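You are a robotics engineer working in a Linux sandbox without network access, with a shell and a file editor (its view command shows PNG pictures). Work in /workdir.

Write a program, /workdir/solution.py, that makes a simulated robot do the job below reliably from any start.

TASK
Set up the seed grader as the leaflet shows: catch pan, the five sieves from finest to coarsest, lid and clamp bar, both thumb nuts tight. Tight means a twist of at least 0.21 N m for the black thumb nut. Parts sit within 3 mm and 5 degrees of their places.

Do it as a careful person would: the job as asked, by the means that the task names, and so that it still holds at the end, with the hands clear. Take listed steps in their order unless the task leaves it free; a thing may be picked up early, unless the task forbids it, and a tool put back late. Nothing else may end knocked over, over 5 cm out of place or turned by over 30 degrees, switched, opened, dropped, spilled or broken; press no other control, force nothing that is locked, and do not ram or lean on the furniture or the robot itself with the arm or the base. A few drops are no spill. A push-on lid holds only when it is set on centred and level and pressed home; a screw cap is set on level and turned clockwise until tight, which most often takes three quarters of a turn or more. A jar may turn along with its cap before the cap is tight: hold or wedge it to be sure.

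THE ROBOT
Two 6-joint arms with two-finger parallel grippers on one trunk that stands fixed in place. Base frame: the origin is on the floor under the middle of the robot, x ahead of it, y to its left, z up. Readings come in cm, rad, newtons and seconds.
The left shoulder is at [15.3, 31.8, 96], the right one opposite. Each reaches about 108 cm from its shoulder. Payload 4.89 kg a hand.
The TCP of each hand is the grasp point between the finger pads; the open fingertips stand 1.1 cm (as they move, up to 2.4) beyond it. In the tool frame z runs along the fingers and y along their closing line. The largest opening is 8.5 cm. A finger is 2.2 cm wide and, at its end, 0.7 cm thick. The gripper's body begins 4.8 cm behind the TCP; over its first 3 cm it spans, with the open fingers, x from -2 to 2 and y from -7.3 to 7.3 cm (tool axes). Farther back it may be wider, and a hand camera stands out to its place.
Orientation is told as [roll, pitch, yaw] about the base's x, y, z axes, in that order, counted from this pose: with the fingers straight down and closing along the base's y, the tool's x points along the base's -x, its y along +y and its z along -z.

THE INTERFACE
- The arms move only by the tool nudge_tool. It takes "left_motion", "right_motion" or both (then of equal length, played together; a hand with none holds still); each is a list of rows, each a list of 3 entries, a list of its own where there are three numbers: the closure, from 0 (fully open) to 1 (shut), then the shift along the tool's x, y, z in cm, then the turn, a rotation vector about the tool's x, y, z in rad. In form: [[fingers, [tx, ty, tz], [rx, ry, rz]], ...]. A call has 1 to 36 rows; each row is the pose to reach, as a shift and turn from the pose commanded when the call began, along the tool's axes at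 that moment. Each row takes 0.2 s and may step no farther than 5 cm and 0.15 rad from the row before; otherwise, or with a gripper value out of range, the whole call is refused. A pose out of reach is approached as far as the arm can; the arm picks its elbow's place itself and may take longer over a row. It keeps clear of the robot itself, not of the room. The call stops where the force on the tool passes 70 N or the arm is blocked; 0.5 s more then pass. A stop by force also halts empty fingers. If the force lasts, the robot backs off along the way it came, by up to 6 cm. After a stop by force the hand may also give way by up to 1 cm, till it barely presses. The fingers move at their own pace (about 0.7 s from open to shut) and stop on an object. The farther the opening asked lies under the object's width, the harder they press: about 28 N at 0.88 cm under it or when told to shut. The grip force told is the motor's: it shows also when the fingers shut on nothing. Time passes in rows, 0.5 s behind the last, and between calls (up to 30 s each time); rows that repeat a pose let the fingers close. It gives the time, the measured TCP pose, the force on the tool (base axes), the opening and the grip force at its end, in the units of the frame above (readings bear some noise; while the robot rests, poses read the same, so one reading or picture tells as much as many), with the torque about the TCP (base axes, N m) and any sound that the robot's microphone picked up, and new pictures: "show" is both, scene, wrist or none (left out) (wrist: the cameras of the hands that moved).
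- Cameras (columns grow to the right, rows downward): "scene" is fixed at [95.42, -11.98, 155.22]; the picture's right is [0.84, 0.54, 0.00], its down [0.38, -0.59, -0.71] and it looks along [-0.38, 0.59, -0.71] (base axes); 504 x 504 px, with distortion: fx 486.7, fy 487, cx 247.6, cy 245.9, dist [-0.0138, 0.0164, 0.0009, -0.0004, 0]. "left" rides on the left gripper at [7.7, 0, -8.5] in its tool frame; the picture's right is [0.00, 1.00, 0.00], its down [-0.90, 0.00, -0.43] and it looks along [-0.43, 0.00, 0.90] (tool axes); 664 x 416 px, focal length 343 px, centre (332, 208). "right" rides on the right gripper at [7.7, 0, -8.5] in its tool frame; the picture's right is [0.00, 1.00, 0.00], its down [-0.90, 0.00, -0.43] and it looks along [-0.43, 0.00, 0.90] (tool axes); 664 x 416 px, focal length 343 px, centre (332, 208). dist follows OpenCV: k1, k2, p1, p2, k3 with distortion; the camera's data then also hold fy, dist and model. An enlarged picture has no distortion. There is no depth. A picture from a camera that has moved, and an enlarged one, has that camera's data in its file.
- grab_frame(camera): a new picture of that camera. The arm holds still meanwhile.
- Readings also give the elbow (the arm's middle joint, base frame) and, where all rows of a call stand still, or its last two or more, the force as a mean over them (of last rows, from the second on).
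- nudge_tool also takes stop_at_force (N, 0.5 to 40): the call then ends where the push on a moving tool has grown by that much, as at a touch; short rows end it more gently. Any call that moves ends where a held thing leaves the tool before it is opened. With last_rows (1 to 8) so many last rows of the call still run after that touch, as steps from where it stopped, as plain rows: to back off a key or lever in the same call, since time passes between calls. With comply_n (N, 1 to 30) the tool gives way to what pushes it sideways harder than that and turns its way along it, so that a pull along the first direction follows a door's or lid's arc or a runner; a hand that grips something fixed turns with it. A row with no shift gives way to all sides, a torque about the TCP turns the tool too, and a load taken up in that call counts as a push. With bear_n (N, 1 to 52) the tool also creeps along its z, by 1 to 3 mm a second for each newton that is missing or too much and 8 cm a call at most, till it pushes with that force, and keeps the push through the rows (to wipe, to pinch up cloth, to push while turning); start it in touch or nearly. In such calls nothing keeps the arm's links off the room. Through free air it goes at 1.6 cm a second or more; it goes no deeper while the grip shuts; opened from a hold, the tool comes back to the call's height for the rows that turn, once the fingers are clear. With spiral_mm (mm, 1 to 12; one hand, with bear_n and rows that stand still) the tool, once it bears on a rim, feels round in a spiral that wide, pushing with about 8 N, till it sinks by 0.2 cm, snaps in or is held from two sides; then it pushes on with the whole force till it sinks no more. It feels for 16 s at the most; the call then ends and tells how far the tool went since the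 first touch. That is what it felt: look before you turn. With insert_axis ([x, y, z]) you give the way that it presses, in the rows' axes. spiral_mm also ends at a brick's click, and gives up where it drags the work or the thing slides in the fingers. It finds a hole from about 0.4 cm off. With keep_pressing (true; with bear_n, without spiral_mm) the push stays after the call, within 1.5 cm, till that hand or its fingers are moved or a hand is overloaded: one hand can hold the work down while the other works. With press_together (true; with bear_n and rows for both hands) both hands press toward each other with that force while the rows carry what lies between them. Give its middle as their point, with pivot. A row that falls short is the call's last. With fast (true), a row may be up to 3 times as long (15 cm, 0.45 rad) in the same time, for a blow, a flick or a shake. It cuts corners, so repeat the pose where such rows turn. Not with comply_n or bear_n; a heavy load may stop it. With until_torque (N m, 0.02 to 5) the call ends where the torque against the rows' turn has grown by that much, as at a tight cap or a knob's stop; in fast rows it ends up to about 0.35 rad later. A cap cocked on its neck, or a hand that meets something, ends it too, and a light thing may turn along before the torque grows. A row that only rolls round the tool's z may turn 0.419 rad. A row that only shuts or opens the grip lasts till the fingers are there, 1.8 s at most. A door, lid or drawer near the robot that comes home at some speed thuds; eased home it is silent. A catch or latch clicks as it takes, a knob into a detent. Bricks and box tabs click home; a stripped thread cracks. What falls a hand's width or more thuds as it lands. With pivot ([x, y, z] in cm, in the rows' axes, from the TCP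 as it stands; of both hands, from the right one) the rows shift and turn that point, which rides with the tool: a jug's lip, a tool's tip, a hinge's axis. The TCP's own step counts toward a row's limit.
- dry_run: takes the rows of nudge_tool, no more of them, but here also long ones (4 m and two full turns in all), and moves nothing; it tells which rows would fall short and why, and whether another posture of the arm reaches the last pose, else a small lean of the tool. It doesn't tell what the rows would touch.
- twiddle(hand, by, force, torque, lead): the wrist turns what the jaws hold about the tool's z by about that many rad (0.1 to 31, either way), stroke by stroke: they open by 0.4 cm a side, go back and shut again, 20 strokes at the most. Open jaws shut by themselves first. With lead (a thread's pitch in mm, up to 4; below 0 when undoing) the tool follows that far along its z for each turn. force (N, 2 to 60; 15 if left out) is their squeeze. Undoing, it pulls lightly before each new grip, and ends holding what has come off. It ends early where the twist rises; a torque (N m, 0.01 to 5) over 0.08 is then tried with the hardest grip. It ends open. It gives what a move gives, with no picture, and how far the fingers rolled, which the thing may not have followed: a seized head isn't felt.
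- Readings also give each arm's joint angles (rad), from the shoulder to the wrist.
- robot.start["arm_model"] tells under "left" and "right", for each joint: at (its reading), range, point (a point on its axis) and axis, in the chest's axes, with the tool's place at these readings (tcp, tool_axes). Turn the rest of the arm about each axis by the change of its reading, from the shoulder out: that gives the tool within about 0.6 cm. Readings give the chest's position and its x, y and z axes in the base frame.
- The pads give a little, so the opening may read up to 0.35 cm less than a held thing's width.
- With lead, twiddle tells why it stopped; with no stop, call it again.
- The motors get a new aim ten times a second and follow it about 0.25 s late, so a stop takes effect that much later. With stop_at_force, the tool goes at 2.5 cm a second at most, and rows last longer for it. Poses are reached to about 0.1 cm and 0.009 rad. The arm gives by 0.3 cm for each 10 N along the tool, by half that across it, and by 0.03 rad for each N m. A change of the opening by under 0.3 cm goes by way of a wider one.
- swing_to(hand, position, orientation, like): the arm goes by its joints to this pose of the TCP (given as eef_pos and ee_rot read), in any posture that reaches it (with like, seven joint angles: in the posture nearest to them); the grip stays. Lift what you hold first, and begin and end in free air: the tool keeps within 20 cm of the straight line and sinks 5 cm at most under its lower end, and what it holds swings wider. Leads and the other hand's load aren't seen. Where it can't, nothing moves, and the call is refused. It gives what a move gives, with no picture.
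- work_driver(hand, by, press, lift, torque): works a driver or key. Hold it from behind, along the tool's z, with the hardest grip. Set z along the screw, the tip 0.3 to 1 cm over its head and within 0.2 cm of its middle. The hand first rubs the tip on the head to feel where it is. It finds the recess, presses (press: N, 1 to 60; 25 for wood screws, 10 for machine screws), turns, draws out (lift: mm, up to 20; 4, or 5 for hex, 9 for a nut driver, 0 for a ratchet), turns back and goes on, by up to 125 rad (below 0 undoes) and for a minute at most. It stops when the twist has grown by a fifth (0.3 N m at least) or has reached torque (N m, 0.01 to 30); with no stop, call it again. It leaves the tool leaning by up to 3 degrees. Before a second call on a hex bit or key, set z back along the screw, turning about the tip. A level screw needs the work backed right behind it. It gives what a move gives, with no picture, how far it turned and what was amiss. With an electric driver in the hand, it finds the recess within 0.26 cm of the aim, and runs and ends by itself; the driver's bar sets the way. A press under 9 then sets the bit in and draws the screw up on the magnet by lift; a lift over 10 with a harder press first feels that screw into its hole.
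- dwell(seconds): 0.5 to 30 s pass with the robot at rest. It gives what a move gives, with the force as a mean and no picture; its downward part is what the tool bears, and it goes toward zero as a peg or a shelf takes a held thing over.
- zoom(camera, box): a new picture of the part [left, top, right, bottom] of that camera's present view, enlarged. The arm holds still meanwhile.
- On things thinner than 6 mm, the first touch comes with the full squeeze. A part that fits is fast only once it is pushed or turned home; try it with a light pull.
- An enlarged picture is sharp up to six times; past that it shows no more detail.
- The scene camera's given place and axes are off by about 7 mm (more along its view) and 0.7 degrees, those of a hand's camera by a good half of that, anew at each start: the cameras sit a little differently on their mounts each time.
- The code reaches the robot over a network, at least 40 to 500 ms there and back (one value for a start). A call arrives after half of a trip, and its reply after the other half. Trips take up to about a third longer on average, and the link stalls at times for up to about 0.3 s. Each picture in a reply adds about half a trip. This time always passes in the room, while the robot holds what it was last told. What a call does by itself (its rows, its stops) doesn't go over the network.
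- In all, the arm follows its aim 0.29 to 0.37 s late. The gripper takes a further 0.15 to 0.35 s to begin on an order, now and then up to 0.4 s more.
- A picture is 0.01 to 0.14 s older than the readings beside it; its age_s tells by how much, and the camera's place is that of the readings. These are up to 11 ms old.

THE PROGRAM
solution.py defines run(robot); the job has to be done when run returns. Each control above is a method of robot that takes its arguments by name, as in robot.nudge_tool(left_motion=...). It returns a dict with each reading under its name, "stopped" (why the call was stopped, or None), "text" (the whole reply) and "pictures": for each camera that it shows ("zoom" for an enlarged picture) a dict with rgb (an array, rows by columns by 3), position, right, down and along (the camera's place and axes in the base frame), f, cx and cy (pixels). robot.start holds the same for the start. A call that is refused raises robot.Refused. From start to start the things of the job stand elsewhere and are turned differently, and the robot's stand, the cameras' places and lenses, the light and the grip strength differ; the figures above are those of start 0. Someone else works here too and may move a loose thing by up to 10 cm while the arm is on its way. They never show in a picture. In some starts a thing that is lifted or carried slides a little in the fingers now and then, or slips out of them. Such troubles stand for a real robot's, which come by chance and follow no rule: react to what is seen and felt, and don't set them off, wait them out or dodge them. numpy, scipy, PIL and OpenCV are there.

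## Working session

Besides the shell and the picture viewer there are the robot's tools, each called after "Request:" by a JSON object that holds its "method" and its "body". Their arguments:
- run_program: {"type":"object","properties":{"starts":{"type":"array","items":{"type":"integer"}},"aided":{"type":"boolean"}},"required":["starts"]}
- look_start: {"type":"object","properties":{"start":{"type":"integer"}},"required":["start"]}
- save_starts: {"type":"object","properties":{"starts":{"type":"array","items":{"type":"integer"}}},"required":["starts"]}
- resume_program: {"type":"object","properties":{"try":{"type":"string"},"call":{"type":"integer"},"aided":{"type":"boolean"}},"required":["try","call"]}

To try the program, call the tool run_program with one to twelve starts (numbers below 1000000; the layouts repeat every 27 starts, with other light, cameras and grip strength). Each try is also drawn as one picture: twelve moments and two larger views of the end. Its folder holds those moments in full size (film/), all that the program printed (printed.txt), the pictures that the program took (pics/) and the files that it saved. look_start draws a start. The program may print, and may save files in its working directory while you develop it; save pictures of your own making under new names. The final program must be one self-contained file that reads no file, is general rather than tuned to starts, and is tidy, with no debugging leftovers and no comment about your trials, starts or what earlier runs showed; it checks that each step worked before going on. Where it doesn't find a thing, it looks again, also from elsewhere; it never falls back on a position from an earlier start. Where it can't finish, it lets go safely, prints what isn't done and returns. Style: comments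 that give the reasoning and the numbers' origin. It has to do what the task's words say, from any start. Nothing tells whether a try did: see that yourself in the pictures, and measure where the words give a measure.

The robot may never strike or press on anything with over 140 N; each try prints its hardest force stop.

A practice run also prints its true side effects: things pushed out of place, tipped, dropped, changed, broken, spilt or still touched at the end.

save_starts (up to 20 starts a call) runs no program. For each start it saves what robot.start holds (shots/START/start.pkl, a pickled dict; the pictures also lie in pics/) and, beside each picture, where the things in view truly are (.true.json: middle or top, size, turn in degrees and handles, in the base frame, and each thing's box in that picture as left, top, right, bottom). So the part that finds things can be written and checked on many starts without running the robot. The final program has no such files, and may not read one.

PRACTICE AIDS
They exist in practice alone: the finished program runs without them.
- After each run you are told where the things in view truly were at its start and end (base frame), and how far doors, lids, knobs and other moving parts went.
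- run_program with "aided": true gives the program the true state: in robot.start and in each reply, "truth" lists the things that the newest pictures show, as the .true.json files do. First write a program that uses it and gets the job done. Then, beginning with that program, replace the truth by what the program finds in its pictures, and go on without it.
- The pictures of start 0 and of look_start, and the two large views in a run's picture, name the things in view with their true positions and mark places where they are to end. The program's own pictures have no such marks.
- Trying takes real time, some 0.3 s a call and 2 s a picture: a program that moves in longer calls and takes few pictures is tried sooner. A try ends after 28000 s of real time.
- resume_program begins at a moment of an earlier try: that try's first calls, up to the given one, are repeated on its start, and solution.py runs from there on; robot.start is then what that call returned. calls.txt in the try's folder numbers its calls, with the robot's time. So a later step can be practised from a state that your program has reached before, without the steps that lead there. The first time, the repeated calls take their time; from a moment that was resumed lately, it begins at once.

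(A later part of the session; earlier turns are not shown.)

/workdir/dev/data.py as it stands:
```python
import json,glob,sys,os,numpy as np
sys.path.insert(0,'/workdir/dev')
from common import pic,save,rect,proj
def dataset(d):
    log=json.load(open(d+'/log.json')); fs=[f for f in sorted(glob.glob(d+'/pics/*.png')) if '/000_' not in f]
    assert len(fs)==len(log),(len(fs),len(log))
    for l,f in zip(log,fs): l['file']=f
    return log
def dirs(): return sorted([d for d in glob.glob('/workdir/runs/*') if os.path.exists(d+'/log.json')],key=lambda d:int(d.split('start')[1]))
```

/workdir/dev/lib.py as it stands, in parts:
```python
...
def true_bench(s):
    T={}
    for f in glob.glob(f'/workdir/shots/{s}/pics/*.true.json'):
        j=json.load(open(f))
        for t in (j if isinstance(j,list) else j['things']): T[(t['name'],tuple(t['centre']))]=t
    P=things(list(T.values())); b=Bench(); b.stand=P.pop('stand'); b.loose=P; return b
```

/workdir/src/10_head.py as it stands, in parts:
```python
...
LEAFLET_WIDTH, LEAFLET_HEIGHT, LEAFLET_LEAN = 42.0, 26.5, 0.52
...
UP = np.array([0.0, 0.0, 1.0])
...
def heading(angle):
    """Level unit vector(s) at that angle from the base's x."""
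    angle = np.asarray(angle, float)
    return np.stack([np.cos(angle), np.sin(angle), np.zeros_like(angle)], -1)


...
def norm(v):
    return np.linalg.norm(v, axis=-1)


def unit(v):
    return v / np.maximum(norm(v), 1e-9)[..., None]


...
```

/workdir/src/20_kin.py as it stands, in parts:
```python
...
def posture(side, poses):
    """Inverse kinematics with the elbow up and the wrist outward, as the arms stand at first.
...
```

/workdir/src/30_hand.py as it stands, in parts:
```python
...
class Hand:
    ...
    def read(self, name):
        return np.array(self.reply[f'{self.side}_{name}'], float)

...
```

```bash
cd /workdir && cat src/65_fallen* src/70_eyes*; cat dev/drop_run.py; cat dev/lib.py
```

```text
# ------------------------------------------------------------------------------------------
# Finding a part that has fallen, and may lie any way up
# ------------------------------------------------------------------------------------------
SIGHT_LINES = Rotation.random(150, random_state=0).apply(UP)

# Likeness and twice the support, added up; clutter of the right colour stays below these.
LEAST_EVIDENCE = {DISH: 1.7, LID: 1.8, BAR: 1.7, NUT: 1.25}


@lru_cache(maxsize=None)
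def outlines(shape, count):
    """So many edge points about the part's middle, as seen along each of the sight lines.

    Seen from the side, a round part also shows the outline of its wall.
    """
    middle, result = shape.height / 2 * UP, []
    for sight in SIGHT_LINES:
        eye = middle + 35 * sight
        edges, walls = edges_of(shape, eye), round(24 * norm(sight[:2]) ** 2)
        if walls and shape in (DISH, NUT):
            ends = 0.7 * UP, (shape.height - 0.1) * UP
            edges += [rounded(line(*ends[::way], walls), shape.radius, eye) for way in (1, -1)]
        edges = np.vstack(edges) - (middle, 0 * UP)
        result.append(edges[np.arange(count) * len(edges) // count])
    return np.array(result)


def likeness(fields, shape, middles, axes, count):
    """How well the views' edge fields bear out each of these poses of a part, from 0 to 1.

    A ring seen edge on would fit any straight line, so the normals' common part is left out.
    """
    total = 0
    for view, field in fields.items():
        sights = np.einsum('ni,nij->nj', view.eye - middles, axes)
        edges = outlines(shape, count)[(sights @ SIGHT_LINES.T).argmax(1)]
        points, ways = (edges[:, :, i] @ axes.transpose(0, 2, 1) for i in (0, 1))
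        pixels, normals = in_picture(view, middles[:, None] + points, ways)
        found = cv2.remap(field, np.float32(pixels), None, cv2.INTER_LINEAR)
        wanted = doubled(normals[..., 0], normals[..., 1])
        total = total + (found * (wanted - wanted.mean(1, keepdims=True))).sum((1, 2))
    return total / count / len(fields)


def guesses(shape, around, seat, random, count):
    """Random poses in which a part may have come to rest: on the bench, the base or its seat."""
    seated, on_base = random.random((2, count)) < 0.08
    tilts = random.uniform(-0.3, np.pi + 0.3, (count, 1)).clip(0, np.pi)
    tilts[seated | (shape is BAR)] /= 6
    axes = turned(random.uniform(0, 2 * np.pi, (count, 1)) * UP) @ turned(tilts * (0, 1, 0))
    middles = around + random.normal(size=(count, 3)) * (11, 11, 0)
    middles[:, 2] = np.where(on_base, BASE_TOP, TABLE) + half_height(shape, axes)
    middles[seated] = seat + shape.height / 2 * UP + random.normal(size=(seated.sum(), 3))
    return middles, axes


def thinned(middles, axes, merit, count):
    """The best poses, but only one of those that are much alike."""
    order = np.argsort(-merit)
    kinds = np.rint(np.hstack([middles / 2, 1.2 * axes[..., 2]]))[order]
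    best = order[np.sort(np.unique(kinds, axis=0, return_index=True)[1])[:count]]
    return middles[best], axes[best], merit[best]


def likely_poses(views, shape, around, seat, room):
    """Middles, axes and likeness of the few poses near `around` that fit all the views best.

    Many random poses are tried on blurred edges.  The best are varied, step by step, as the
    edges get sharper and the worse ones drop out.
    """
    random = np.random.default_rng(0)
    sharp = {view: edge_field(blurred(view, -1)) * (view.covered() > 100)[..., None]
             for view in views}

    def fields_for(spread):
        return {view: cv2.GaussianBlur(field, None, spread * view.f / norm(view.eye - around))
                for view, field in sharp.items()}

    def rated(middles, axes, count=48):
        free = ((room.distance(middles) > max(shape.height / 2 - NESTING - 0.3, 0.1))
                & (middles[:, 2] - half_height(shape, axes) > TABLE - 0.6))
        return middles, axes, likeness(fields, shape, middles, axes, count) * free

    size = min(shape.radius, DISH.radius)
    coarse = 0.2 * np.sqrt(size)
    fields = fields_for(coarse)
    batches = [thinned(*rated(*guesses(shape, around, seat, random, 4000), 24), 100)
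               for _ in range(80)]
    middles, axes, merit = thinned(*map(np.concatenate, zip(*batches)), 1000)
    for spread, count in np.geomspace((coarse, 400), (0.03, 8), 8):
        fields = fields_for(spread)
        if shape is not BAR and len(middles) < 100:     # turned over, it would look much the same
            middles = np.vstack([middles, middles + NESTING * axes[..., 2]])
            axes = np.vstack([axes, axes * (1, -1, -1)])
        middles, axes, merit = rated(middles, axes)
        for _ in range(16 + 4000 // len(merit)):
            shifts, turns = spread * random.laplace(size=(2, len(merit), 3)) * random.random()
            trials = rated(middles + shifts, turned(1.5 * turns / size) @ axes)
            better = trials[2] > merit
            for kept, trial in zip((middles, axes, merit), trials):
                kept[better] = trial[better]
        middles, axes, merit = thinned(middles, axes, merit, round(count))
    return middles, axes, merit


def locate(views, name, around, bench):
    """The middle and the axes of a part within some 20 cm of `around`, or None."""
    shape = shape_of(name)
    best, most = None, LEAST_EVIDENCE[shape]
    for middle, axes, merit in zip(*likely_poses(views, shape, around, bench.seat(name).at,
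                                                 bench.room([name]))):
        at = middle - shape.height / 2 * axes[:, 2]
        fits = list(filter(None, (fit(view, shape, at, axes, np.eye(2, 6) / 10) for view in views)))
        if sum(kind_of(shape, seen, 0.5) == kind(name) for seen in fits) >= 2:
            evidence = merit + 2 * np.mean([seen.support for seen in fits])
            if evidence > most:
                best, most = (middle, axes), evidence
    return best




# ------------------------------------------------------------------------------------------
# Keeping track of the bench
# ------------------------------------------------------------------------------------------
SPREAD = 60.0                   # parts are sought this far from the stand; no arm gets farther
CLOSE_UP_SUPPORT = 0.33         # enough to know a part by, where it is expected
CAMERA = np.array([7.7, 0.0, -8.5])                     # in the tool frame
GAZE = np.array([-np.sin(0.3), 0.0, np.cos(0.3)])       # the middle of what the fingers leave free


def viewpoints(room, side, target, distance, lowest, count):
    """Free poses with the TCP above `lowest` that look at `target`, from sides well apart."""
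    poses = grid([0], [0], [0], [0], np.radians(np.arange(-30, 51, 5)),
                 np.radians(np.arange(0, 360, 10)))
    poses[:, :3] = target - tool_axes(poses) @ (CAMERA + distance * GAZE)
    poses[:, 2] = np.maximum(poses[:, 2], lowest)
    poses = poses[room.clearance(side, poses, gripper_balls(FULL_GAP)) > OPEN_AIR]
    if not len(poses):
        return []
    poses[:, 5] = posture(side, poses).yaw
    spread = min(np.ptp(poses[:, 5]), 3.6) / max(count - 1, 1)
    wanted = np.mean([poses[:, 5].min(), poses[:, 5].max()])
    wanted = wanted + spread * (np.arange(count) - (count - 1) / 2)
    return [poses[(abs(poses[:, 5] - yaw) + abs(poses[:, 4])).argmin()] for yaw in wanted]


def best_of(fits, least):
    """The sighting with most support, if that is more than `least`; else None."""
    return max((seen for seen in fits if seen and seen.support > least),
               key=lambda seen: seen.support, default=None)


def best_agreed(sightings):
    """The sightings round the place that has most support, the nearest camera's first.

    Before its mount is measured, the scene camera may put a thing 4 cm off.
    """
    groups = [[other for other in sightings if norm(other.at - seen.at) < 4.5]
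              for seen in sightings]
    group = max(groups, key=lambda group: sum(seen.support ** 2 for seen in group), default=[])
    return sorted(group, key=lambda seen: norm(seen.view.eye - seen.at))


class Eyes:
    """Takes pictures and enters what they show in the bench's record."""

    def __init__(self, robot, hands, bench):
        self.robot, self.hands, self.bench = robot, hands, bench
        self.mounts = {}            # camera: its shift and turn from the given place

    def view(self, camera, box=None):
        if box is None:
            picture = self.robot.grab_frame(camera=camera)['pictures'][camera]
        else:
            picture = self.robot.zoom(camera=camera, box=box)['pictures']['zoom']
        arms = [robot_balls(side, hand.aim, gripper_balls(min(round(hand.gap, 1), FULL_GAP)))
                for side, hand in self.hands.items()]
        body = np.vstack([np.column_stack([centres[0], radii]) for centres, radii in arms])
        return View(camera, picture, body, self.mounts.get(camera, np.zeros(6)))

    def hide_stack(self, view):
        """Counts the parts on the stand among what blocks the view."""
        seats = {name: self.bench.seat(name) for name in self.bench.fitted}
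        view.hide([part_balls(shape_of(name), at, turned(yaw * UP))
                   for name, (at, yaw) in seats.items()])

    def scene_views(self):
        """The scene in four overlapping enlargements, which are sharper and undistorted."""
        height, width = self.robot.start['pictures']['scene']['rgb'].shape[:2]
        return [self.view('scene', [x * width // 9, y * height // 9,
                                    (x + 5) * width // 9, (y + 5) * height // 9])
                for x in (0, 4) for y in (0, 4)]

    def on_the_bench(self):
        """The names of the parts that ought to lie on the bench."""
        held = [hand.load.name for hand in self.hands.values() if hand.load]
        return [name for name in PARTS if name not in self.bench.fitted and name not in held]

    def believable(self, name, seen):
        """False for a part that would be in the stand, far off, or drawn on the leaflet."""
        stand = self.bench.stand
        for centre, axes, half in self.bench.tall:
            sight = (np.linspace(seen.view.eye, seen.at, 60) - centre) @ axes
            if (abs(sight) < half).all(1).any():
                return False
        return norm(seen.at - stand.at) < SPREAD and not overlap(name, seen.at, 'stand', stand)

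    def take_stock(self, views, found):
        """Works out the cameras' mounts and all places from the things found in the views."""
        sightings = {'stand': best_agreed([seen for what, seen in found if what == 'stand'])}
        self.bench.stand = place_of(sightings['stand'][0])
        for name in self.on_the_bench():
            taken = {other: place_of(row[0]) for other, row in sightings.items() if row}
            sightings[name] = best_agreed([
                seen for what, seen in found if what == kind(name) and self.believable(name, seen)
                and all(norm(seen.at - place.at) > 4.5 for other, place in taken.items()
                        if kind(other) == what)])
        for reach in (1.0, 0.4, None):
            mounts, places = reconcile({name: row for name, row in sightings.items() if row})
            if reach:
                rows = [[confirm(view, *item, reach) for item in places.items()] for view in views]
                sightings = {name: list(filter(None, row)) for name, *row in zip(places, *rows)}
                if not sightings['stand']:
                    raise Trouble('the pictures disagree on where the stand is')
        self.mounts.update(mounts)
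        self.bench.stand, self.bench.loose = places.pop('stand'), places
        if not self.bench.tall:
            self.bench.tall = list(filter(None, [find_leaflet(views)]))
        for name in list(places):
            if not any(self.believable(name, seen) for seen in sightings[name]):
                del places[name]
        self.bench.widen_area()

    def notice(self, view):
        """Enters the parts that a view shows, moved or not, and gives their names."""
        loose, shown = self.bench.loose, []
        self.hide_stack(view)
        for name, place in loose.items():
            seen = confirm(view, name, place, 0.7)
            if seen:
                loose[name] = place_of(seen)
                shown.append(name)
        for what, seen in identify(view):
            names = [name for name in self.on_the_bench()
                     if kind(name) == what and name not in shown]
            if names and self.believable(what, seen) and not any(
                    overlap(what, seen.at, other, loose[other]) for other in shown):
                # Of two nuts it is the one that lay near, or else the one that is missing.
                name = min(names, key=lambda n: norm(loose[n].at - seen.at) if n in loose else 12)
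                loose[name] = place_of(seen)
                shown.append(name)
        return shown

    def take_in_hand(self, hand, name, place):
        """Notes how the fingers have shut on a part that still stands, if it is between them.

        Its height is known at this moment, so one picture tells the rest to 0.05 cm.
        """
        axes, freedoms = turned(hand.aim[5] * UP), np.eye(3, 6) * [[0.6], [0.6], [0.2]]
        seen = fit(self.view(hand.side), shape_of(name), place.at, axes, freedoms)
        if seen and seen.support > CLOSE_UP_SUPPORT:
            hand.note_load(name, np.append(seen.at[:2], place.at[2]), axes)

    def load_has_slid(self, hand):
        """Sees whether the load has slid or tipped between the pads, and if so notes how.

        From so near, a move along the line of sight is only known to 0.2 cm.  So the record
        stands unless the picture clearly speaks against it.
        """
        name, shape = hand.load.name, shape_of(hand.load.name)
        view, (at, axes) = self.view(hand.side), hand.load_at(hand.pose)
        ways = np.kron(np.eye(2), turned(hand.aim[5] * UP).T)[[0, 1, 2, 4]]
        fits = [fit(view, shape, at, axes, ways * np.array(reach)[:, None]) for reach in
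                ((0.1, 0.12, 0.1, 0.015), (0.3, 0.12, 0.45, 0.08), (0.5, 0.12, 1.3, 0.25))]
        slid = best_of(fits, max(CLOSE_UP_SUPPORT, fits[0].support + 0.1 if fits[0] else 0))
        if slid:
            hand.note_load(name, slid.at, slid.axes)
        return bool(slid)

    def shows_seated(self, view, name):
        """Whether the view shows the part on its seat.

        The stand isn't fixed, and turns a little as a nut is tightened.  So its place is checked
        too: by its own edges or, once the stack hides them, by the two nuts.
        """
        bench = self.bench

        def seen_near(shape, place):
            places = [place] + (likely_places(view, NUT, place.at, 3.0) if shape is NUT else [])
            seen = best_of([fit(view, shape, at, turned(yaw * UP), on_bench(shape, 0.7))
                            for at, yaw in places], 0.45 if shape is NUT else CLOSE_UP_SUPPORT)
            return seen and place_of(seen)

        part, stand = seen_near(shape_of(name), bench.seat(name)), None
        if all(nut in bench.fitted for nut in NUTS):
            a, b = (seen_near(NUT, bench.seat(nut)) for nut in NUTS)
            if not (a and b and abs(norm((a.at - b.at)[:2]) - 2 * ROD_OFFSET) < 0.4):
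                return False
            stand = Place((a.at + b.at) / 2, bearing(a.at - b.at))
        elif 'clamp bar' not in bench.fitted:
            self.hide_stack(view)
            stand = seen_near(STAND, bench.stand)
        # One picture is good to 0.2 cm; the first look, from all sides, is better than that.
        if stand and (norm((stand.at - bench.stand.at)[:2])
                      + ROD_OFFSET * abs(wrap(stand.yaw - bench.stand.yaw))) > 0.2:
            bench.stand = Place(np.append(stand.at[:2], TABLE), stand.yaw)
        return bool(part) and norm(part.at - bench.seat(name).at) < 0.5

_og = Job.grasp; _D = {}
def _grasp(j, hand, name, pose):
    _og(j, hand, name, pose); b = j.bench; sh = shape_of(name)
    if 'rng' not in _D:
        _D['rng'] = rng = np.random.default_rng(int(abs(j.robot.start['right_eef_pos'][0]) * 100) + SALT)
        _D['todo'] = [list(PARTS)[i] for i in (*rng.choice(6, 1), *rng.choice(6, 1), *rng.choice([6, 7, 8, 9], 3, replace=False))]
    rng = _D['rng']
    if name not in _D['todo']: return
    _D['todo'] = [n for n in _D['todo'] if n != name]
    mode = rng.choice(['stand', 'bench']) if sh is not NUT else 'bench'
    for _ in range(500):
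        if mode == 'stand':
            d = rng.uniform(0.3, 9) if sh in (DISH, LID) else rng.uniform(6, 14)
            at = b.stand.at + d * heading(rng.uniform(0, 6.3)); at[2] = (PARTS[name].level if d < 7 else BASE_TOP) + rng.uniform(2, 6)
            goal = hand.bringing(at, hand.aim[5] + rng.normal() * 0.7)
        else:
            spots = b.free_spots(name); spots.sort(key=lambda s: -b.inset(s.at)); at = spots[rng.integers(max(len(spots) // 3, 1))].at + rng.uniform(5, 11) * UP
            goal = hand.bringing(at, hand.aim[5] + rng.normal() * 1.2); goal[4] += rng.uniform(0.9, 1.45); goal[4] = min(goal[4], 1.4)
        if b.room().clearance(hand.side, goal, hand.balls())[0] > 0.8 and b.room().clearance(hand.side, goal, gripper_balls(open_gap(sh)))[0] > 0.5: break
    else: return
    while not j.travel(hand, goal): pass
    hand.load = None; hand.fingers(open_gap(sh)); hand.creep_to_height(hand.aim[2] + 3, 7)
    raise Slip(name, at)
Job.grasp = _grasp
SALT = 0
import os; os.environ['OMP_NUM_THREADS']=os.environ['OPENBLAS_NUM_THREADS']='1'
import sys; sys.path.insert(0,'/workdir/dev')
from data import *
import time,pickle
exec(''.join(open(f).read() for f in sorted(glob.glob('/workdir/src/*.py'))))
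def body_of(poses,gaps):
    out=[]
    for k in SIDES:
        c,r=robot_balls(k,np.array(poses[k]),gripper_balls(round(min(gaps[k],8.5),1))); out.append(np.column_stack([c[0],r]))
    return np.vstack(out)
def view_of(l,mount=np.zeros(6)): return View(l['cam'],pic(l['file']),body_of(l['poses'],l['gaps']),mount)
def things(T):
    out={}
    for t in sorted(T,key=lambda t:t['centre'][1]):
        n=t['name']; p=Place(np.array([*t['centre'][:2],TABLE]),np.radians(t['yaw']))
        if 'lid' in n: n='lid'
        if 'nut' in n: n='second nut' if 'first nut' in out else 'first nut'
        if 'stand' in n: n='stand'
        if n in PARTS or n=='stand': out[n]=p
    return out
def shp(n): return STAND if n=='stand' else PARTS[n].shape
def draw(view,sights,k=2):
    im=cv2.resize(view.rgb.astype(np.uint8),None,fx=k,fy=k,interpolation=cv2.INTER_CUBIC)
    for n,s in sights:
        for p in s.pixels: cv2.circle(im,tuple(int(round(x)) for x in (p+.5)*k-.5),1,(255,0,255),-1)
        cv2.putText(im,'%s %.2f'%(n[:6],s.support),tuple(int(x*k) for x in view.project(s.at)),0,0.5,(0,255,255),2)
    return im
def logged(d):
    L=json.load(open(d+'/views.json'))
    fs=sorted([f for f in glob.glob(d+'/pics/*.png') if '/000_' not in f],key=lambda f:int(os.path.basename(f).split('_')[0]))
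    if len(fs)!=len(L): print('count',d,len(fs),len(L)); L=L[:len(fs)]
    for l,f in zip(L,fs):
        l['file']=f; l['d']=d
        ld=l['load'].get(l['cam']); l['held']=None
        if ld:
            p=np.array(l['poses'][l['cam']]); l['held']=(ld[0],p[:3]+tool_axes(p)@ld[1],tool_axes(p)@np.array(ld[2]),p)
    return L
def lview(l): return view_of(l,np.array(l['mount']))
def overlay(view,shape,at,axes,k=1,im=None,col=(255,0,255)):
    if im is None: im=cv2.resize(view.rgb.astype(np.uint8),None,fx=k,fy=k,interpolation=cv2.INTER_CUBIC)
    for p in trace(view,shape,at,axes)[1]: cv2.circle(im,tuple(int(round(x)) for x in (p+.5)*k-.5),1,col,-1)
    return im
np.set_printoptions(precision=2,suppress=True,linewidth=200)
def bench_of(l):
    b=Bench(); b.stand=Place(np.array(l['stand'][:3]),l['stand'][3]); b.loose={n:Place(np.array(p[:3]),p[3]) for n,p in l['loose'].items()}
    b.fitted={n:PARTS[n].level for n in l['fitted']}; b.area=np.array([[0,-100],[200,-100],[200,100],[0,100.]]); return b
def tool_of(l):
    ld=l['load'][l['cam']]; sh=shp(ld[0]); return np.vstack([gripper_balls(sh.width),part_balls(sh,np.array(ld[1]),np.array(ld[2]))])
def true_bench(s):
    T={}
    for f in glob.glob(f'/workdir/shots/{s}/pics/*.true.json'):
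        j=json.load(open(f))
        for t in (j if isinstance(j,list) else j['things']): T[(t['name'],tuple(t['centre']))]=t
    P=things(list(T.values())); b=Bench(); b.stand=P.pop('stand'); b.loose=P; return b
```

```bash
cd /workdir && cat dev/debug.py; cat dev/show.sh; ls runs | sed 's/_start.*//' | uniq -c; grep -l "out of reach" runs/*/dbg.txt; grep -c "leant" runs/*/dbg.txt | grep -v ":0"
```

```text
# ---- development wrapper ----
import time, json, traceback, functools
np.set_printoptions(precision=2, suppress=True, linewidth=200)
_L = open('dbg.txt', 'w'); _T = {}; _J = [None]; _S = []
def _p(*a): print(_J[0].robot._n - 1, *a, file=_L, flush=True)
def _wrap(cls, name, after):
    f = getattr(cls, name)
    def g(self, *a, **k):
        r = f(self, *a, **k); after(self, r, *a, **k); return r
    setattr(cls, name, g)
def _play(h, r, poses, **o):
    l = h.reply
    extra = [x for x in l['text'].split('\n') if x and not x.startswith(('left_', 'right_', 'chest', 'time_s', 'left joints', 'right joints', 'stop', 'hardest'))]
    _p('   ', h.side[0], 't', l['time_s'], len(poses), h.pose, 'e', (h.pose - h.aim)[:3], 'F', h.read('force'), 'T', h.read('wrist_torque'), 'g', h.gap, o or '', (r or '')[:110], extra or '')
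_op = Hand.play
def _play2(h, poses, **o):
    try: return _op(h, poses, **o)
    finally: _play(h, h.reply['stopped'], poses, **o)
Hand.play = _play2
_V = []
def _view(e, v, camera, box=None):
    _V.append(dict(truth=_T.get('last'), n=e.robot._n - 1, cam=camera, zoom=bool(box), poses={k: h.pose.tolist() for k, h in e.hands.items()}, gaps={k: h.gap for k, h in e.hands.items()},
                   mount=e.mounts.get(camera, np.zeros(6)).tolist(), load={k: h.load and [h.load.name, h.load.at.tolist(), h.load.axes.tolist()] for k, h in e.hands.items()},
                   stand=e.bench.stand and [*e.bench.stand.at, e.bench.stand.yaw], fitted=list(e.bench.fitted), loose={n: [*p.at, p.yaw] for n, p in e.bench.loose.items()}))
    json.dump(_V, open('views.json', 'w'), default=float)
_wrap(Eyes, 'view', _view)
def _stock(e, r, views, found):
    b = e.bench
    _p('STOCK', len(views), 'stand', b.stand.at, np.degrees(b.stand.yaw).round(2), {k: np.append(m[:3], np.degrees(m[3:])) for k, m in e.mounts.items()})
    _p('   ', {n: p.at[:2] for n, p in b.loose.items()}); _p('    leaflet', [(c, a[:, 0], np.array(h)) for c, a, h in b.tall])
    _S.append('stock %d %s %.1f' % (len(b.loose), b.stand.at[:2], np.degrees(b.stand.yaw)))
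_wrap(Eyes, 'take_stock', _stock)
_wrap(Eyes, 'notice', lambda e, r, v: _p('notice', {n: e.bench.loose[n].at[:2] for n in r}))
def _true(name, near):
    c = [t for t in _T['last'] if kind(name) in t['name'] and ('lid' in t['name']) == (name == 'lid')]
    return min(c, key=lambda t: norm(np.array(t['centre']) - near)) if c else None
_om = Eyes.load_has_slid
def _ml(e, h):
    a, A = h.load_at(h.pose); _F.clear()
    try: r = _om(e, h); return r
    finally:
        b, B = h.load_at(h.pose); Y = turned(h.aim[5] * UP); t = _true(h.load.name, b)
        if norm(a - b) > 1e-6: _S.append('slid%.2f' % norm(a - b))
        _p('LOAD', h.load.name, (b - a) @ Y, np.degrees(Rotation.from_matrix(B @ A.T).as_rotvec() @ Y)[1].round(1), 'sup', np.array([f.support if f else -1 for f in _F]), 'TRUE-est', t and ((np.array(t['centre']) - b - B[:, 2] * shape_of(h.load.name).height / 2) @ Y, t['tilt']))
Eyes.load_has_slid = _ml
_F = []; _ofit = fit
def fit(*a):
    r = _ofit(*a); _F.append(r); del _F[:-30]; return r
_wrap(Eyes, 'take_in_hand', lambda e, r, h, n, p: _p('TAKE', n, bool(h.load), _F[-1] and (_F[-1].at - p.at, round(_F[-1].support, 2))))
_oseat = Eyes.shows_seated
def _seat(e, v, n):
    b = e.bench; old = b.stand; _F.clear(); r = _oseat(e, v, n)
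    t = _true(n, b.seat(n).at); ts = _true('stand', b.stand.at)
    if b.stand is not old: _S.append('stand%.2f/%.0f' % (norm(b.stand.at - old.at), np.degrees(wrap(b.stand.yaw - old.yaw))))
    if not r: _S.append('?')
    _p('SEAT', n, r, _F[0] and _F[0].at - b.seat(n).at, np.array([f.support if f else -1 for f in _F]), 'true', t and np.array(t['centre']) - b.seat(n).at - shape_of(n).height / 2 * UP, t and t['tilt'],
       'stand', (b.stand.at - old.at)[:2], np.degrees(wrap(b.stand.yaw - old.yaw)).round(1), 'true-now', ts and (np.array(ts['centre'][:2]) - b.stand.at[:2], round(wrap(ts['yaw'] - np.degrees(b.stand.yaw), 180), 1)))
    return r
Eyes.shows_seated = _seat
_ofh = Job.feel_home
def _fh(j, h, home, depth):
    n0, name = j.robot._n, h.load.name
    try: return _ofh(j, h, home, depth)
    finally:
        _p('HOME', name, depth, j.robot._n - n0, h.pose - home)
        if j.robot._n - n0 > 2: _S.append('(%d)' % (j.robot._n - n0))
Job.feel_home = _fh
_ost = surely_tight
def surely_tight(t): _T['tw'] = t; return _ost(t)
_ot = Job.tighten
def _ti(j, name):
    _p('TIGHTEN', name)
    try: _ot(j, name)
    finally: _S.append('T%.2f/%d' % (j.bench.fitted.get(name, 0), len(_T.get('tw', [])))); _p('TWISTS', np.array(_T.get('tw', [])))
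Job.tighten = _ti
def _plan(b, r, name, *a):
    _p('PLAN', name, r[0].side, round(np.degrees(r[0].pitch)), r[0].offset, r[0].cant, r[1]); _S.append('%s:%s%d%s' % (name[:3], r[0].side[0], round(np.degrees(r[0].pitch)), '~' if r[0].cant else '*' if r[1] else ''))
_wrap(Bench, 'plan', _plan)
_olo = locate
def locate(views, name, around, bench):
    r = _olo(views, name, around, bench); t = _true(name, r[0] if r else around)
    tl = r and round(np.degrees(np.arccos(r[1][2, 2].clip(-1, 1))))
    _p('LOCATE', name, around, r and r[0], tl, 'true', t and (t['centre'], t['tilt']))
    _S.append('<%s/%s>' % (tl, t and t['tilt']) if r else '.'); return r
_wrap(Bench, 'plan_righting', lambda b, r, *a: _p('RIGHT', r[0], r[1]))
_oi = Job.__init__
def _init(j, robot): _J[0] = j; _oi(j, robot)
Job.__init__ = _init
def _tr(t, *a): t.args = a; _p('TROUBLE', *a); _S.append('!')
Trouble.__init__ = _tr
_run = run
def run(robot):
    for nm in ('grab_frame', 'zoom'):
        def g(f=getattr(robot, nm), **k):
            r = f(**k); _T['last'] = [{q: t.get(q) for q in ('name', 'centre', 'yaw', 'tilt', 'foot_top_z')} for t in r.get('truth', [])]; return r
        setattr(robot, nm, g)
    try: _run(robot)
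    except Exception: _p(traceback.format_exc()); print(traceback.format_exc()[-150:])
    print(*_S, '| fitted', len(_J[0].bench.fitted), 'cpu', round(time.process_time()), 'MB', __import__('resource').getrusage(0).ru_maxrss // 1024)
#!/bin/sh
# show.sh RUN FROM TO [width]
awk -v a=$2 -v b=$3 '$1>=a && $1<=b' /workdir/runs/$1/dbg.txt | sed "s/array//g; s/np.float..//g; s/{'stop_at_force': \([0-9]*\).0}/saf\1/; s/  */ /g; s/\[ /[/g; s/ (right hand)//; s/ (left hand)//" | cut -c1-${4:-165}
      1 003
      1 004
      1 005
      1 006
      1 007
      1 008
      1 009
      1 010
      1 011
      1 012
      1 013
      1 014
      1 015
      4 016
     12 017
      6 018
      1 019
      3 020
      6 021
      1 022
      1 023
      1 024
      4 025
      1 026
     12 027
     12 028
      8 029
      6 030
runs/025_start12/dbg.txt
runs/025_start2/dbg.txt
runs/025_start5/dbg.txt
runs/027_start2/dbg.txt
runs/030_start1/dbg.txt
runs/029_start0/dbg.txt:3
runs/030_start22/dbg.txt:4
runs/030_start5/dbg.txt:2
```

```bash
cd /workdir && for r in 030_start22 029_start0 030_start5; do echo == $r; grep -n "leant" runs/$r/dbg.txt | cut -c1-400; done
```

```text
== 030_start22
53:61     l t 193.5 17 [86.43 47.52 79.85 -0.01 -0.16  2.63] e [0.38 0.05 1.31] F [-0.2  0.  -0.3] T [ 0.03 -0.05  0.03] g 8.51 {'stop_at_force': 4.0}  ['the left forearm leant on something, up to 47 N']
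54:62     l t 195.2 1 [86.41 47.5  79.84 -0.01 -0.16  2.63] e [0.17 0.01 0.64] F [ 0.6 -1.6  3.9] T [ 0.   -0.01 -0.05] g 7.81   ['the left forearm leant on something, up to 48 N']
55:63     l t 196.5 16 [86.52 47.54 79.88 -0.01 -0.16  2.63] e [0.3  0.05 0.01] F [ 0.   0.5 -0.5] T [-0.02  0.    0.  ] g 7.81 {'stop_at_force': 7.0} stopped in row 3 (left hand): the force on the tool changed by as much as was asked; the commanded pose now li ['the left forearm leant on something, up to 39 N']
57:64     l t 199.9 11 [88.39 47.4  83.47 -0.01 -0.16  2.66] e [ 0.19  0.03 -0.1 ] F [-0.3 -0.3 -0.8] T [ 0.   -0.03 -0.02] g 7.81 {'stop_at_force': 7.0}  ['the left forearm leant on something, up to 10 N']
== 029_start0
41:46     l t 136.3 17 [76.89 53.7  76.91 -0.    0.1   0.77] e [-0.03  0.05  0.49] F [-1.3  0.   0. ] T [-0.01  0.01 -0.03] g 8.52 {'stop_at_force': 4.0}  ['the left forearm leant on something, up to 26 N']
42:47     l t 137.8 1 [76.8  53.63 76.88 -0.    0.1   0.77] e [-0.1  -0.05  0.22] F [-0.3 -0.1  5.6] T [ 0.01 -0.04 -0.02] g 7.74   ['the left forearm leant on something, up to 40 N']
44:49     l t 142.5 16 [76.81 53.6  82.79  0.    0.1   0.77] e [-0.11 -0.05 -0.13] F [ 0.1  0.3 -0.4] T [ 0.01  0.   -0.01] g 7.74 {'stop_at_force': 7.0}  ['the left forearm leant on something, up to 31 N']
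== 030_start5
340:344     r t 942.7 16 [ 85.89 -32.69  83.14  -0.01   1.32  -2.08] e [0. 0. 0.] F [ 0.5  0.4 -0.5] T [-0.05 -0.05  0.  ] g 3.13  stopped in row 16 (right hand): the arm was blocked (forearm on something outside); the commanded pose is now  ['the right forearm leant on something, up to 30 N']
342:345     r t 945.9 11 [ 87.4  -33.66  79.31   0.     0.52  -2.06] e [ 0.12 -0.05 -0.1 ] F [0.2 0.3 0.6] T [0.01 0.   0.01] g 3.13   ['the right forearm leant on something, up to 9 N']
```

```bash
cd /workdir && dev/show.sh 030_start22 0 70 200 | grep -v "^[0-9]* [lr] t" | cut -c1-330; grep -A2 STOCK runs/029_start0/dbg.txt | tail -1; grep -n "out of reach" runs/030_start1/dbg.txt runs/027_start2/dbg.txt | cut -c1-420; ls runs/030_start22 runs/030_start22/film; ls runs/030_start22/pics | head -50 | tr '\n' ' '
```

```text
18 STOCK 9 stand [78.11 50.32 74. ] 60.45 {'left': ([-0.05, 0.16, -0.21, 0.6 , -0.18, -0.19]), 'scene': ([-0.47, -0.46, -0.25, -0.34, -0.08, 0.43])}
18 {'catch pan': ([48.66, 65.97]), 'blue sieve': ([93.03, 39.77]), 'green sieve': ([60.84, 83.07]), 'yellow sieve': ([97.29, 26.04]), 'orange sieve': ([67.37, 64.1 ]), 'red sieve': ([80.03, 31. ]), 'l
18 leaflet [(([96.74, 67.66, 83.9 ]), ([0.67, -0.74, 0. ]), ([21.5 , 7.25, 15.77]))]
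18 PLAN catch pan left 0 0.0 0.0 None
20 notice {'catch pan': ([48.66, 65.94])}
23 TAKE catch pan True (([0.07, 0.04, -0. ]), (0.68))
26 LOAD catch pan [0. 0. 0.] 0.0 sup [0.74 0.74 0.73] TRUE-est (([0.01, 0.13, -0.02]), 2)
28 LOAD catch pan [0. 0. 0.] 0.0 sup [0.77 0.78 0.76] TRUE-est (([0. , 0.09, 0.03]), 3)
30 LOAD catch pan [0. 0. 0.] 0.0 sup [0.75 0.75 0.74] TRUE-est (([-0.03, 0.08, -0.04]), 3)
32 LOAD catch pan [0. 0. 0.] 0.0 sup [0.77 0.76 0.76] TRUE-est (([-0.02, 0.13, -0.09]), 3)
34 LOAD catch pan [0. 0. 0.] 0.0 sup [0.76 0.76 0.75] TRUE-est (([0.02, 0.12, -0.04]), 0)
36 TROUBLE the catch pan slipped out of the fingers
43 notice {'lid': ([47.35, 43.78]), 'clamp bar': ([62.56, 41.78])}
43 notice {'lid': ([47.34, 43.81]), 'clamp bar': ([62.59, 41.77]), 'second nut': ([61.85, 33.35])}
43 notice {'green sieve': ([60.87, 83.09]), 'orange sieve': ([67.33, 64.15]), 'clamp bar': ([62.57, 41.79])}
43 notice {'blue sieve': ([93.03, 39.81]), 'yellow sieve': ([97.28, 26.04]), 'red sieve': ([80.03, 31.03]), 'clamp bar': ([62.6 , 41.76]), 'first nut': ([82.89, 16.96]), 'second nut': ([61.83, 33.34])
50 LOCATE catch pan [68.4 60.12 74. ] None None true ([85.5, 47.6, 77.9], 63)
50 notice {'blue sieve': ([93.03, 39.73]), 'green sieve': ([60.84, 83.04]), 'orange sieve': ([67.39, 64.05]), 'red sieve': ([80.03, 30.96])}
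50 notice {'yellow sieve': ([97.41, 26.23]), 'orange sieve': ([67.37, 64.04]), 'red sieve': ([80.03, 30.97]), 'lid': ([47.34, 43.74]), 'clamp bar': ([62.56, 41.87]), 'second nut': ([61.84, 33.38])}
50 notice {'green sieve': ([60.84, 83.08]), 'orange sieve': ([67.36, 64.09]), 'lid': ([47.31, 43.76]), 'clamp bar': ([62.55, 41.85])}
56 LOCATE catch pan [84.29 48.69 74. ] [85.61 47.71 77.85] 62 true ([85.5, 47.6, 77.9], 63)
56 RIGHT left [86.05 47.47 78.54 0. -0.17 2.63]
63 TROUBLE the hand caught on something as it rose from the catch pan's place
65 LOAD catch pan [0.21 -0.16 -0.47] 6.3 sup [0.38 0.52 0.5 ] TRUE-est (([-0.21, -0.04, 0.33]), 62)
67 LOAD catch pan [-0.22 -0.12 0.55] -5.6 sup [0.59 0.82 0.82] TRUE-est (([0.06, 0.04, -0.03]), 62)
69 LOAD catch pan [0. 0. 0.] 0.0 sup [0.87 0.87 0.86] TRUE-est (([0.07, 0.11, -0.06]), 50)
19     leaflet [(array([87.25, 78.59, 83.9 ]), array([ 0.79, -0.62,  0.  ]), array([22.  ,  7.25, 15.77]))]
runs/030_start1/dbg.txt:314:320     r t 804.3 8 [ 88.87  -9.95 105.24  -0.    -0.21   1.38] e [-0.38 -0.09 -0.48] F [-0.2 -0.1  0.4] T [-0.01  0.01 -0.01] g 4.15 {'stop_at_force': 7}  ['right hand out of reach, approached as far as the arm can: row 8 (row 8: joint 3 at its end (1 is at the shoulder); short by 0.4 cm and 0.0 rad)']
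runs/027_start2/dbg.txt:13:25     r t 77.4 21 [ 23.48  30.17 109.28   0.    -0.49   0.55] e [0. 0. 0.] F [-0.4  0.  -0.1] T [-0.03 -0.01 -0.01] g 8.54   ['right hand out of reach, approached as far as the arm can: row 18 (row 18: the arm would meet the other arm; short by 1.3 cm and 0.017 rad)']
runs/027_start2/dbg.txt:27:50     r t 157.6 21 [ 23.56  29.94 109.17  -0.    -0.5    0.55] e [0. 0. 0.] F [-0.3  0.4  0.1] T [-0.01  0.02  0.04] g 8.54   ['right hand out of reach, approached as far as the arm can: row 18 (row 18: the arm would meet the other arm; short by 1.3 cm and 0.017 rad)']
runs/027_start2/dbg.txt:41:75     r t 242.5 21 [ 23.46  30.16 109.22   0.    -0.49   0.55] e [0. 0. 0.] F [-0.7  0.1  0.8] T [0.   0.04 0.01] g 8.54   ['right hand out of reach, approached as far as the arm can: row 18 (row 18: the arm would meet the other arm; short by 1.1 cm and 0.017 rad)']
runs/027_start2/dbg.txt:55:100     r t 319.6 21 [ 23.5   30.12 109.25   0.    -0.49   0.55] e [0. 0. 0.] F [ 0.2 -0.6  0.4] T [-0.01  0.04 -0.03] g 8.54   ['right hand out of reach, approached as far as the arm can: row 18 (row 18: the arm would meet the other arm; short by 1.4 cm and 0.017 rad)']
runs/027_start2/dbg.txt:69:125     r t 400.5 21 [ 23.55  30.13 109.32  -0.    -0.49   0.56] e [0. 0. 0.] F [ 0.6  0.  -0.4] T [-0.01  0.    0.01] g 8.54   ['right hand out of reach, approached as far as the arm can: row 18 (row 18: the arm would meet the other arm; short by 1.3 cm and 0.017 rad)']
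runs/027_start2/dbg.txt:83:150     r t 477.4 21 [ 23.64  30.02 109.14  -0.    -0.49   0.55] e [0. 0. 0.] F [-0.9  0.4  1. ] T [ 0.    0.01 -0.01] g 8.54   ['right hand out of reach, approached as far as the arm can: row 18 (row 18: the arm would meet the other arm; short by 1.4 cm and 0.017 rad)']
runs/030_start22:
calls.txt
dbg.txt
film
film.png
pics
printed.txt
solution.py
views.json

runs/030_start22/film:
00_0s.png
01_28s.png
02_75s.png
03_102s.png
04_179s.png
05_227s.png
06_329s.png
07_413s.png
08_586s.png
09_733s.png
10_957s.png
11_1045s.png
000_left.json 000_left.png 000_right.json 000_right.png 000_scene.json 000_scene.png 004_scene.json 004_scene.png 005_zoom.json 005_zoom.png 006_zoom.json 006_zoom.png 007_zoom.json 007_zoom.png 008_zoom.json 008_zoom.png 011_left.json 011_left.png 014_left.json 014_left.png 017_left.json 017_left.png 020_left.json 020_left.png 025_left.json 025_left.png 028_left.json 028_left.png 032_left.json 032_left.png 036_left.json 036_left.png 039_left.json 039_left.png 041_left.json 041_left.png 044_left.json 044_left.png 046_left.json 046_left.png 054_zoom.json 054_zoom.png 055_zoom.json 055_zoom.png 056_zoom.json 056_zoom.png 057_zoom.json 057_zoom.png 060_left.json 060_left.png 
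```

View /workdir/runs/030_start22/film/04_179s.png

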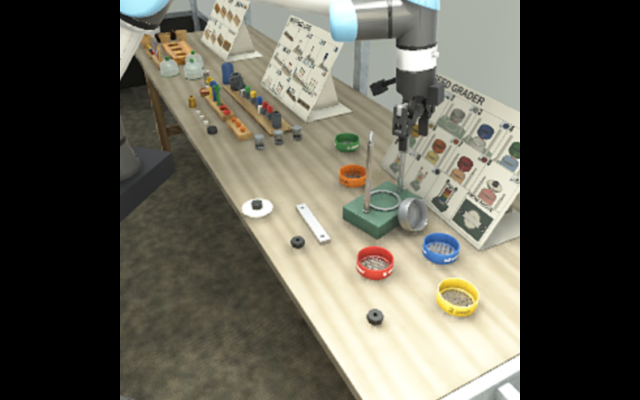

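```bash
cd /workdir && cat > /tmp/a.py <<'E'
exec(open('dev/lib.py').read())
for p in ([86.43,47.52,79.85,-0.01,-0.16,2.63],[76.89,53.7,76.91,0,0.1,0.77]):
    P=posture('left',np.array(p)); print(P.joints[0],P.spare)
c=np.array([96.74,67.66,83.9]); along=np.array([.67,-.74,0]); along/=norm(along); back=np.cross(UP,along); slope=np.cos(LEAFLET_LEAN)*UP+np.sin(LEAFLET_LEAN)*back
axes=np.column_stack([along,np.cross(slope,along),slope]); print(axes)
for sx in (-1,1):
  for sz in (-1,1): print(c+axes@(sx*21,-6.75,sz*15.27))
E
python3 /tmp/a.py
```

```text
[[ 41.27  49.21 118.59]
 [ 77.26  56.56 104.89]
 [ 76.86  58.52 104.89]
 [ 79.94  43.43 104.89]
 [ 77.99  43.03 105.12]
 [ 90.65  45.62 103.63]
 [ 88.33  46.29  93.87]] [8.43]
[[ 34.98  53.06 125.05]
 [ 64.54  64.35 101.91]
 [ 63.83  66.22 101.91]
 [ 69.32  51.83 101.91]
 [ 67.46  51.12 102.09]
 [ 79.55  55.74 100.9 ]
 [ 77.91  54.69  91.04]] [18.76]
[[ 0.67  0.64  0.37]
 [-0.74  0.58  0.33]
 [ 0.   -0.5   0.87]]
[72.68 74.2  74.  ]
[ 83.93  84.39 100.51]
[100.87  43.07  74.  ]
[112.12  53.25 100.51]
```

```bash
cd /workdir && sed -n 58,66p runs/030_start22/calls.txt | cut -c1-150; cat > solution.py <<'E'
import numpy as np
def run(robot):
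    print(robot.start['text'][:900])
    robot.grab_frame(camera='scene')
    robot.zoom(camera='scene', box=[230,0,504,274])
E
```

```text
58 183.6 s nudge_tool
59 188.1 s nudge_tool
60 189.3 s nudge_tool
61 193.5 s nudge_tool
62 195.2 s nudge_tool
63 196.5 s nudge_tool
64 199.9 s nudge_tool
65 200.1 s grab_frame
66 204.4 s nudge_tool
```

Request:
{"method": "resume_program", "body": {"try": "030_start22", "call": 61, "aided": true}}

```text
start 22: the program ran to its end; ended at 194 s after 2 calls; force stops 0; side effects: sieve stand is still touched; picture: runs/031_start22/film.png
truly, at the start (base frame, cm): seed grader stand middle [78.0, 50.3, 86.6], turned -120.0 degrees; catch pan middle [48.6, 65.9, 75.6], turned -103.0 degrees; blue sieve middle [92.9, 39.7, 75.6], turned -75.0 degrees; green sieve middle [60.8, 83.0, 75.6], turned 165.0 degrees; yellow sieve middle [97.1, 26.0, 75.6], turned -109.0 degrees; orange sieve middle [67.3, 64.0, 75.6], turned -150.0 degrees; red sieve middle [79.9, 30.9, 75.6], turned -53.0 degrees; white sieve lid middle [47.3, 43.7, 75.2], turned -59.0 degrees; clamp bar middle [62.5, 41.8, 74.6], turned -49.0 degrees; black thumb nut middle [82.8, 17.0, 74.9], turned 146.0 degrees; black thumb nut middle [61.8, 33.3, 74.9], turned 64.0 degrees; grey cage middle [34.6, 75.0, 76.1], turned -45.0 degrees; grey cage middle [39.2, 79.5, 76.1], turned -45.0 degrees; grey cage middle [43.8, 84.1, 76.1], turned -45.0 degrees; orange nozzle middle [26.4, 80.4, 76.8], turned -45.0 degrees; orange nozzle middle [23.3, 83.4, 76.8], turned -45.0 degrees
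truly, at the end (base frame, cm): seed grader stand middle [78.0, 50.3, 86.6], turned -120.0 degrees; catch pan middle [85.5, 47.6, 77.9], turned -101.0 degrees; blue sieve middle [92.9, 39.7, 75.6], turned -75.0 degrees; green sieve middle [60.8, 83.0, 75.6], turned 165.0 degrees; yellow sieve middle [97.1, 26.0, 75.6], turned -109.0 degrees; orange sieve middle [67.3, 64.0, 75.6], turned -150.0 degrees; red sieve middle [79.9, 30.9, 75.6], turned -53.0 degrees; white sieve lid middle [47.3, 43.7, 75.2], turned -59.0 degrees; clamp bar middle [62.5, 41.8, 74.6], turned -49.0 degrees; black thumb nut middle [82.8, 17.0, 74.9], turned 146.0 degrees; black thumb nut middle [61.8, 33.3, 74.9], turned 64.0 degrees; leaflet middle [94.1, 65.1, 87.3], turned -48.0 degrees
time_s: 193.5
left_eef_pos: [86.43, 47.53, 79.85]
left_ee_rot: [-0.012, -0.161, 2.627]
left_force: [-0.1, -0.5, -0.2]
left_wrist_torque: [-0.01, -0.01, 0.02]
left_finger_gap: 8.53
left_finger_force: 0.0
left_joint angles: [-0.201, 1.016, 0.0, 0.911, 1.812, 1.686, 2.431]
left_elbow: [41.47, 48.47, 118.39]
right_eef_pos: [43.85, -42.03, 111.99]
right_ee_rot: [0.002, -0.002, 0.0]
right_force: [-0.4, 0.2, 0.3]
right_wrist_torque: [0.0, 0.0, -0.01]
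right_finger_gap: 8.52
right_finger_force: 0.1
right_joint angles: [-0.36, -0.326, 0.0, 1.899, 1.573, 1.571, -0.36]
right_elbow: [-6.4, -36.35, 136.26]
left joints allow a turn about the tool's z of: [5.411, -0.524]
the left forearm leant on something, up to 47 N
chest position: [-0.12, -0.05, 96.01]
chest axes: [[1.0, 0.0, 0.0014], [0.0, 1.0, 0.0009], [-0.0014, -0.0009, 1.0]]
hardest press of base, trunk or arm so far: 47 N
```

```bash
cd /workdir && ls runs/031_start22/pics runs/031_start22/film; python3 - <<'E'
from PIL import Image
import glob
im=Image.open('/workdir/runs/031_start22/film.png'); print(im.size)
E
```

```text
runs/031_start22/film:
00_0s.png
01_20s.png
02_34s.png
03_50s.png
04_70s.png
05_81s.png
06_96s.png
07_112s.png
08_135s.png
09_169s.png
10_189s.png
11_194s.png

runs/031_start22/pics:
083_scene.json
083_scene.png
084_zoom.json
084_zoom.png
(1280, 1000)
```

View /workdir/runs/031_start22/film.png

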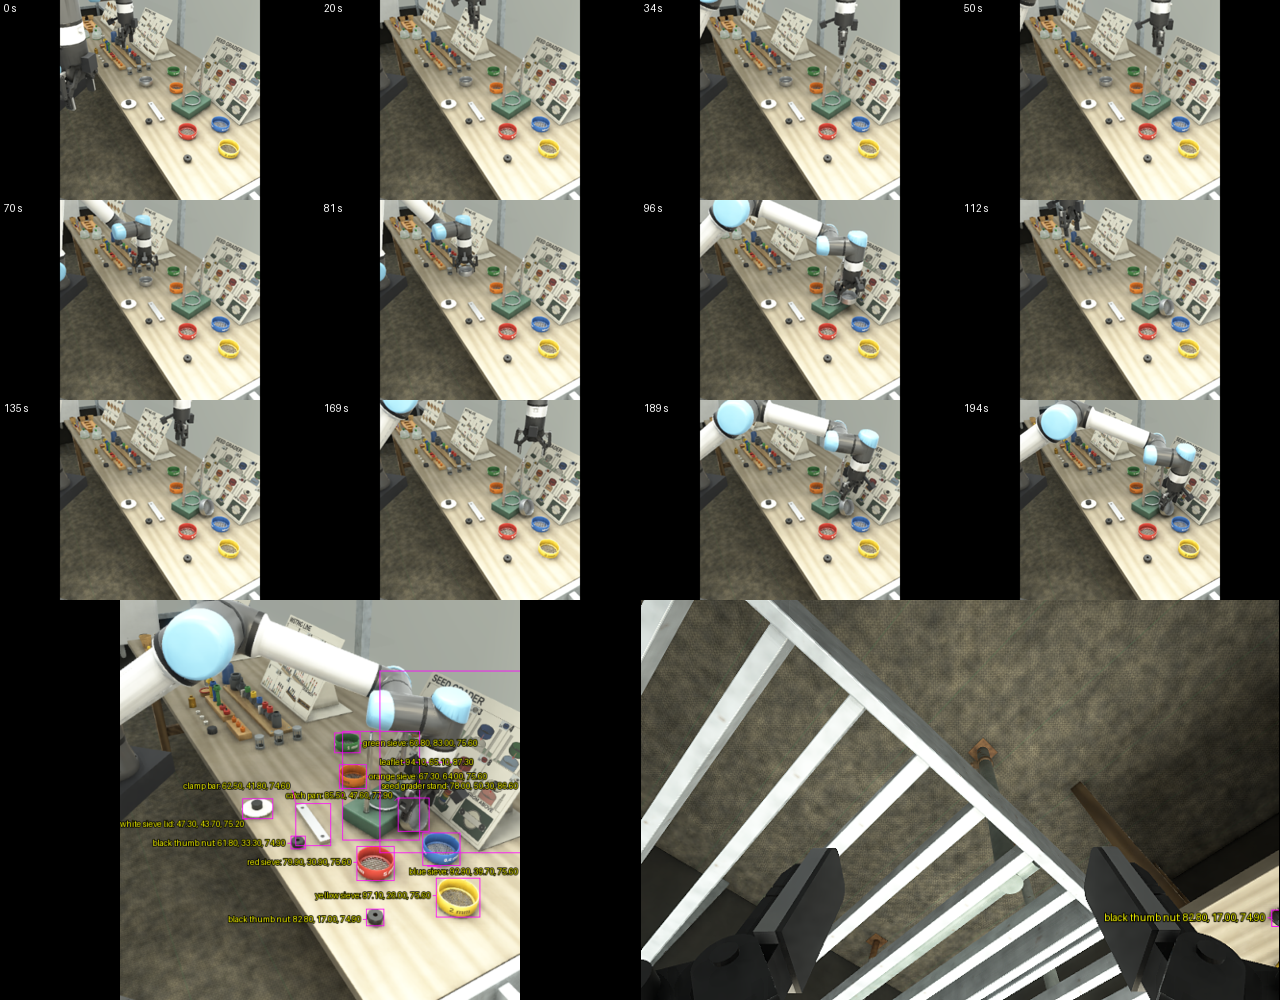

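```bash
cd /workdir && grep STOCK runs/029_start0/dbg.txt | cut -c1-80; dev/show.sh 029_start0 40 50 200; cat > /tmp/a.py <<'E'
exec(open('dev/lib.py').read())
def rep(p,st,yaw):
    J=posture('left',np.array(p)).joints[0]
    bend=J[3]; aside=unit(J[1]-bend); link=unit(bend-J[4]); n=np.cross(link,aside)
    fore=unit(J[1]-J[0])
    print('fore',fore,'link',link)
    for w in (1,-1):
        r=np.array([*st,99.2])+w*6.2*heading(np.radians(yaw))
        d=r-bend; print('rod rel bend: aside %.2f link %.2f up %.2f | fore %.2f perp %.2f'%(d@aside,d@link,d@n,d@fore,d@np.cross(fore,aside)))
rep([86.43,47.52,79.85,-0.01,-0.16,2.63],(78.0,50.3),60)
b=true_bench(0)
rep([76.89,53.7,76.91,0,0.1,0.77],b.stand.at[:2],np.degrees(b.stand.yaw))
E
python3 /tmp/a.py
```

```text
19 STOCK 9 stand [65.34 62.96 74.  ] 35.19 {'left': array([-0.07, -0.16,  0.27, 
40 l t 122.0 3 [62.41 63.53 93.29 0. 0.04 1.29] e [0.01 -0.02 -0.01] F [0.3 -0.8 -0.3] T [0. -0.02 -0.02] g 8.52 
41 l t 124.6 8 [65.98 64.3 105.27 -0. 0. 1.23] e [0.13 -0.06 0.07] F [0.8 0. -0.1] T [0.01 0.01 0. ] g 8.52 
42 SEAT catch pan True [0.02 0.1 0. ] [0.7 0.65] true [0.06 0.04 -0. ] 0 stand [0. 0.] 0.0 true-now (([0.06, -0.06]), (-0.2))
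42 PLAN blue sieve left 6 0.0 0.0 None
43 l t 129.5 16 [76.96 53.76 83.01 0. 0.1 0.77] e [-0.01 0.07 0.09] F [0.4 -0.6 0. ] T [0.01 0. 0.01] g 8.52 
44 l t 130.6 1 [76.95 53.78 83.02 0. 0.1 0.77] e [-0.02 0.07 0.08] F [-0.6 -0.1 0.2] T [-0.01 0.02 0. ] g 8.52 
45 notice {'blue sieve': ([76.92, 53.65])}
46 l t 136.3 17 [76.89 53.7 76.91 -0. 0.1 0.77] e [-0.03 0.05 0.49] F [-1.3 0. 0. ] T [-0.01 0.01 -0.03] g 8.52 saf4 ['the left forearm leant on something, up to 26 N']
47 l t 137.8 1 [76.8 53.63 76.88 -0. 0.1 0.77] e [-0.1 -0.05 0.22] F [-0.3 -0.1 5.6] T [0.01 -0.04 -0.02] g 7.74 ['the left forearm leant on something, up to 40 N']
48 TAKE blue sieve True (([-0.1 , 0.07, 0.01]), (0.74))
49 l t 142.5 16 [76.81 53.6 82.79 0. 0.1 0.77] e [-0.11 -0.05 -0.13] F [0.1 0.3 -0.4] T [0.01 0. -0.01] g 7.74 saf7 ['the left forearm leant on something, up to 31 N']
50 l t 145.4 8 [76.22 49.96 94.12 -0. -0.04 0.62] e [0.01 -0.01 0.01] F [-0.1 -0.7 0.3] T [0. 0.03 0. ] g 7.74 
fore [ 0.92  0.19 -0.35] link [ 0.97  0.2  -0.11]
rod rel bend: aside 11.76 link 4.21 up -5.24 | fore 5.35 perp -4.07
rod rel bend: aside 2.48 link -3.96 up -6.18 | fore -2.36 perp -6.95
fore [ 0.75  0.29 -0.59] link [ 0.93  0.36 -0.09]
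rod rel bend: aside 10.23 link -5.46 up -3.22 | fore -3.03 perp -5.57
rod rel bend: aside 13.25 link 6.52 up -2.12 | fore 6.68 perp 1.53
```

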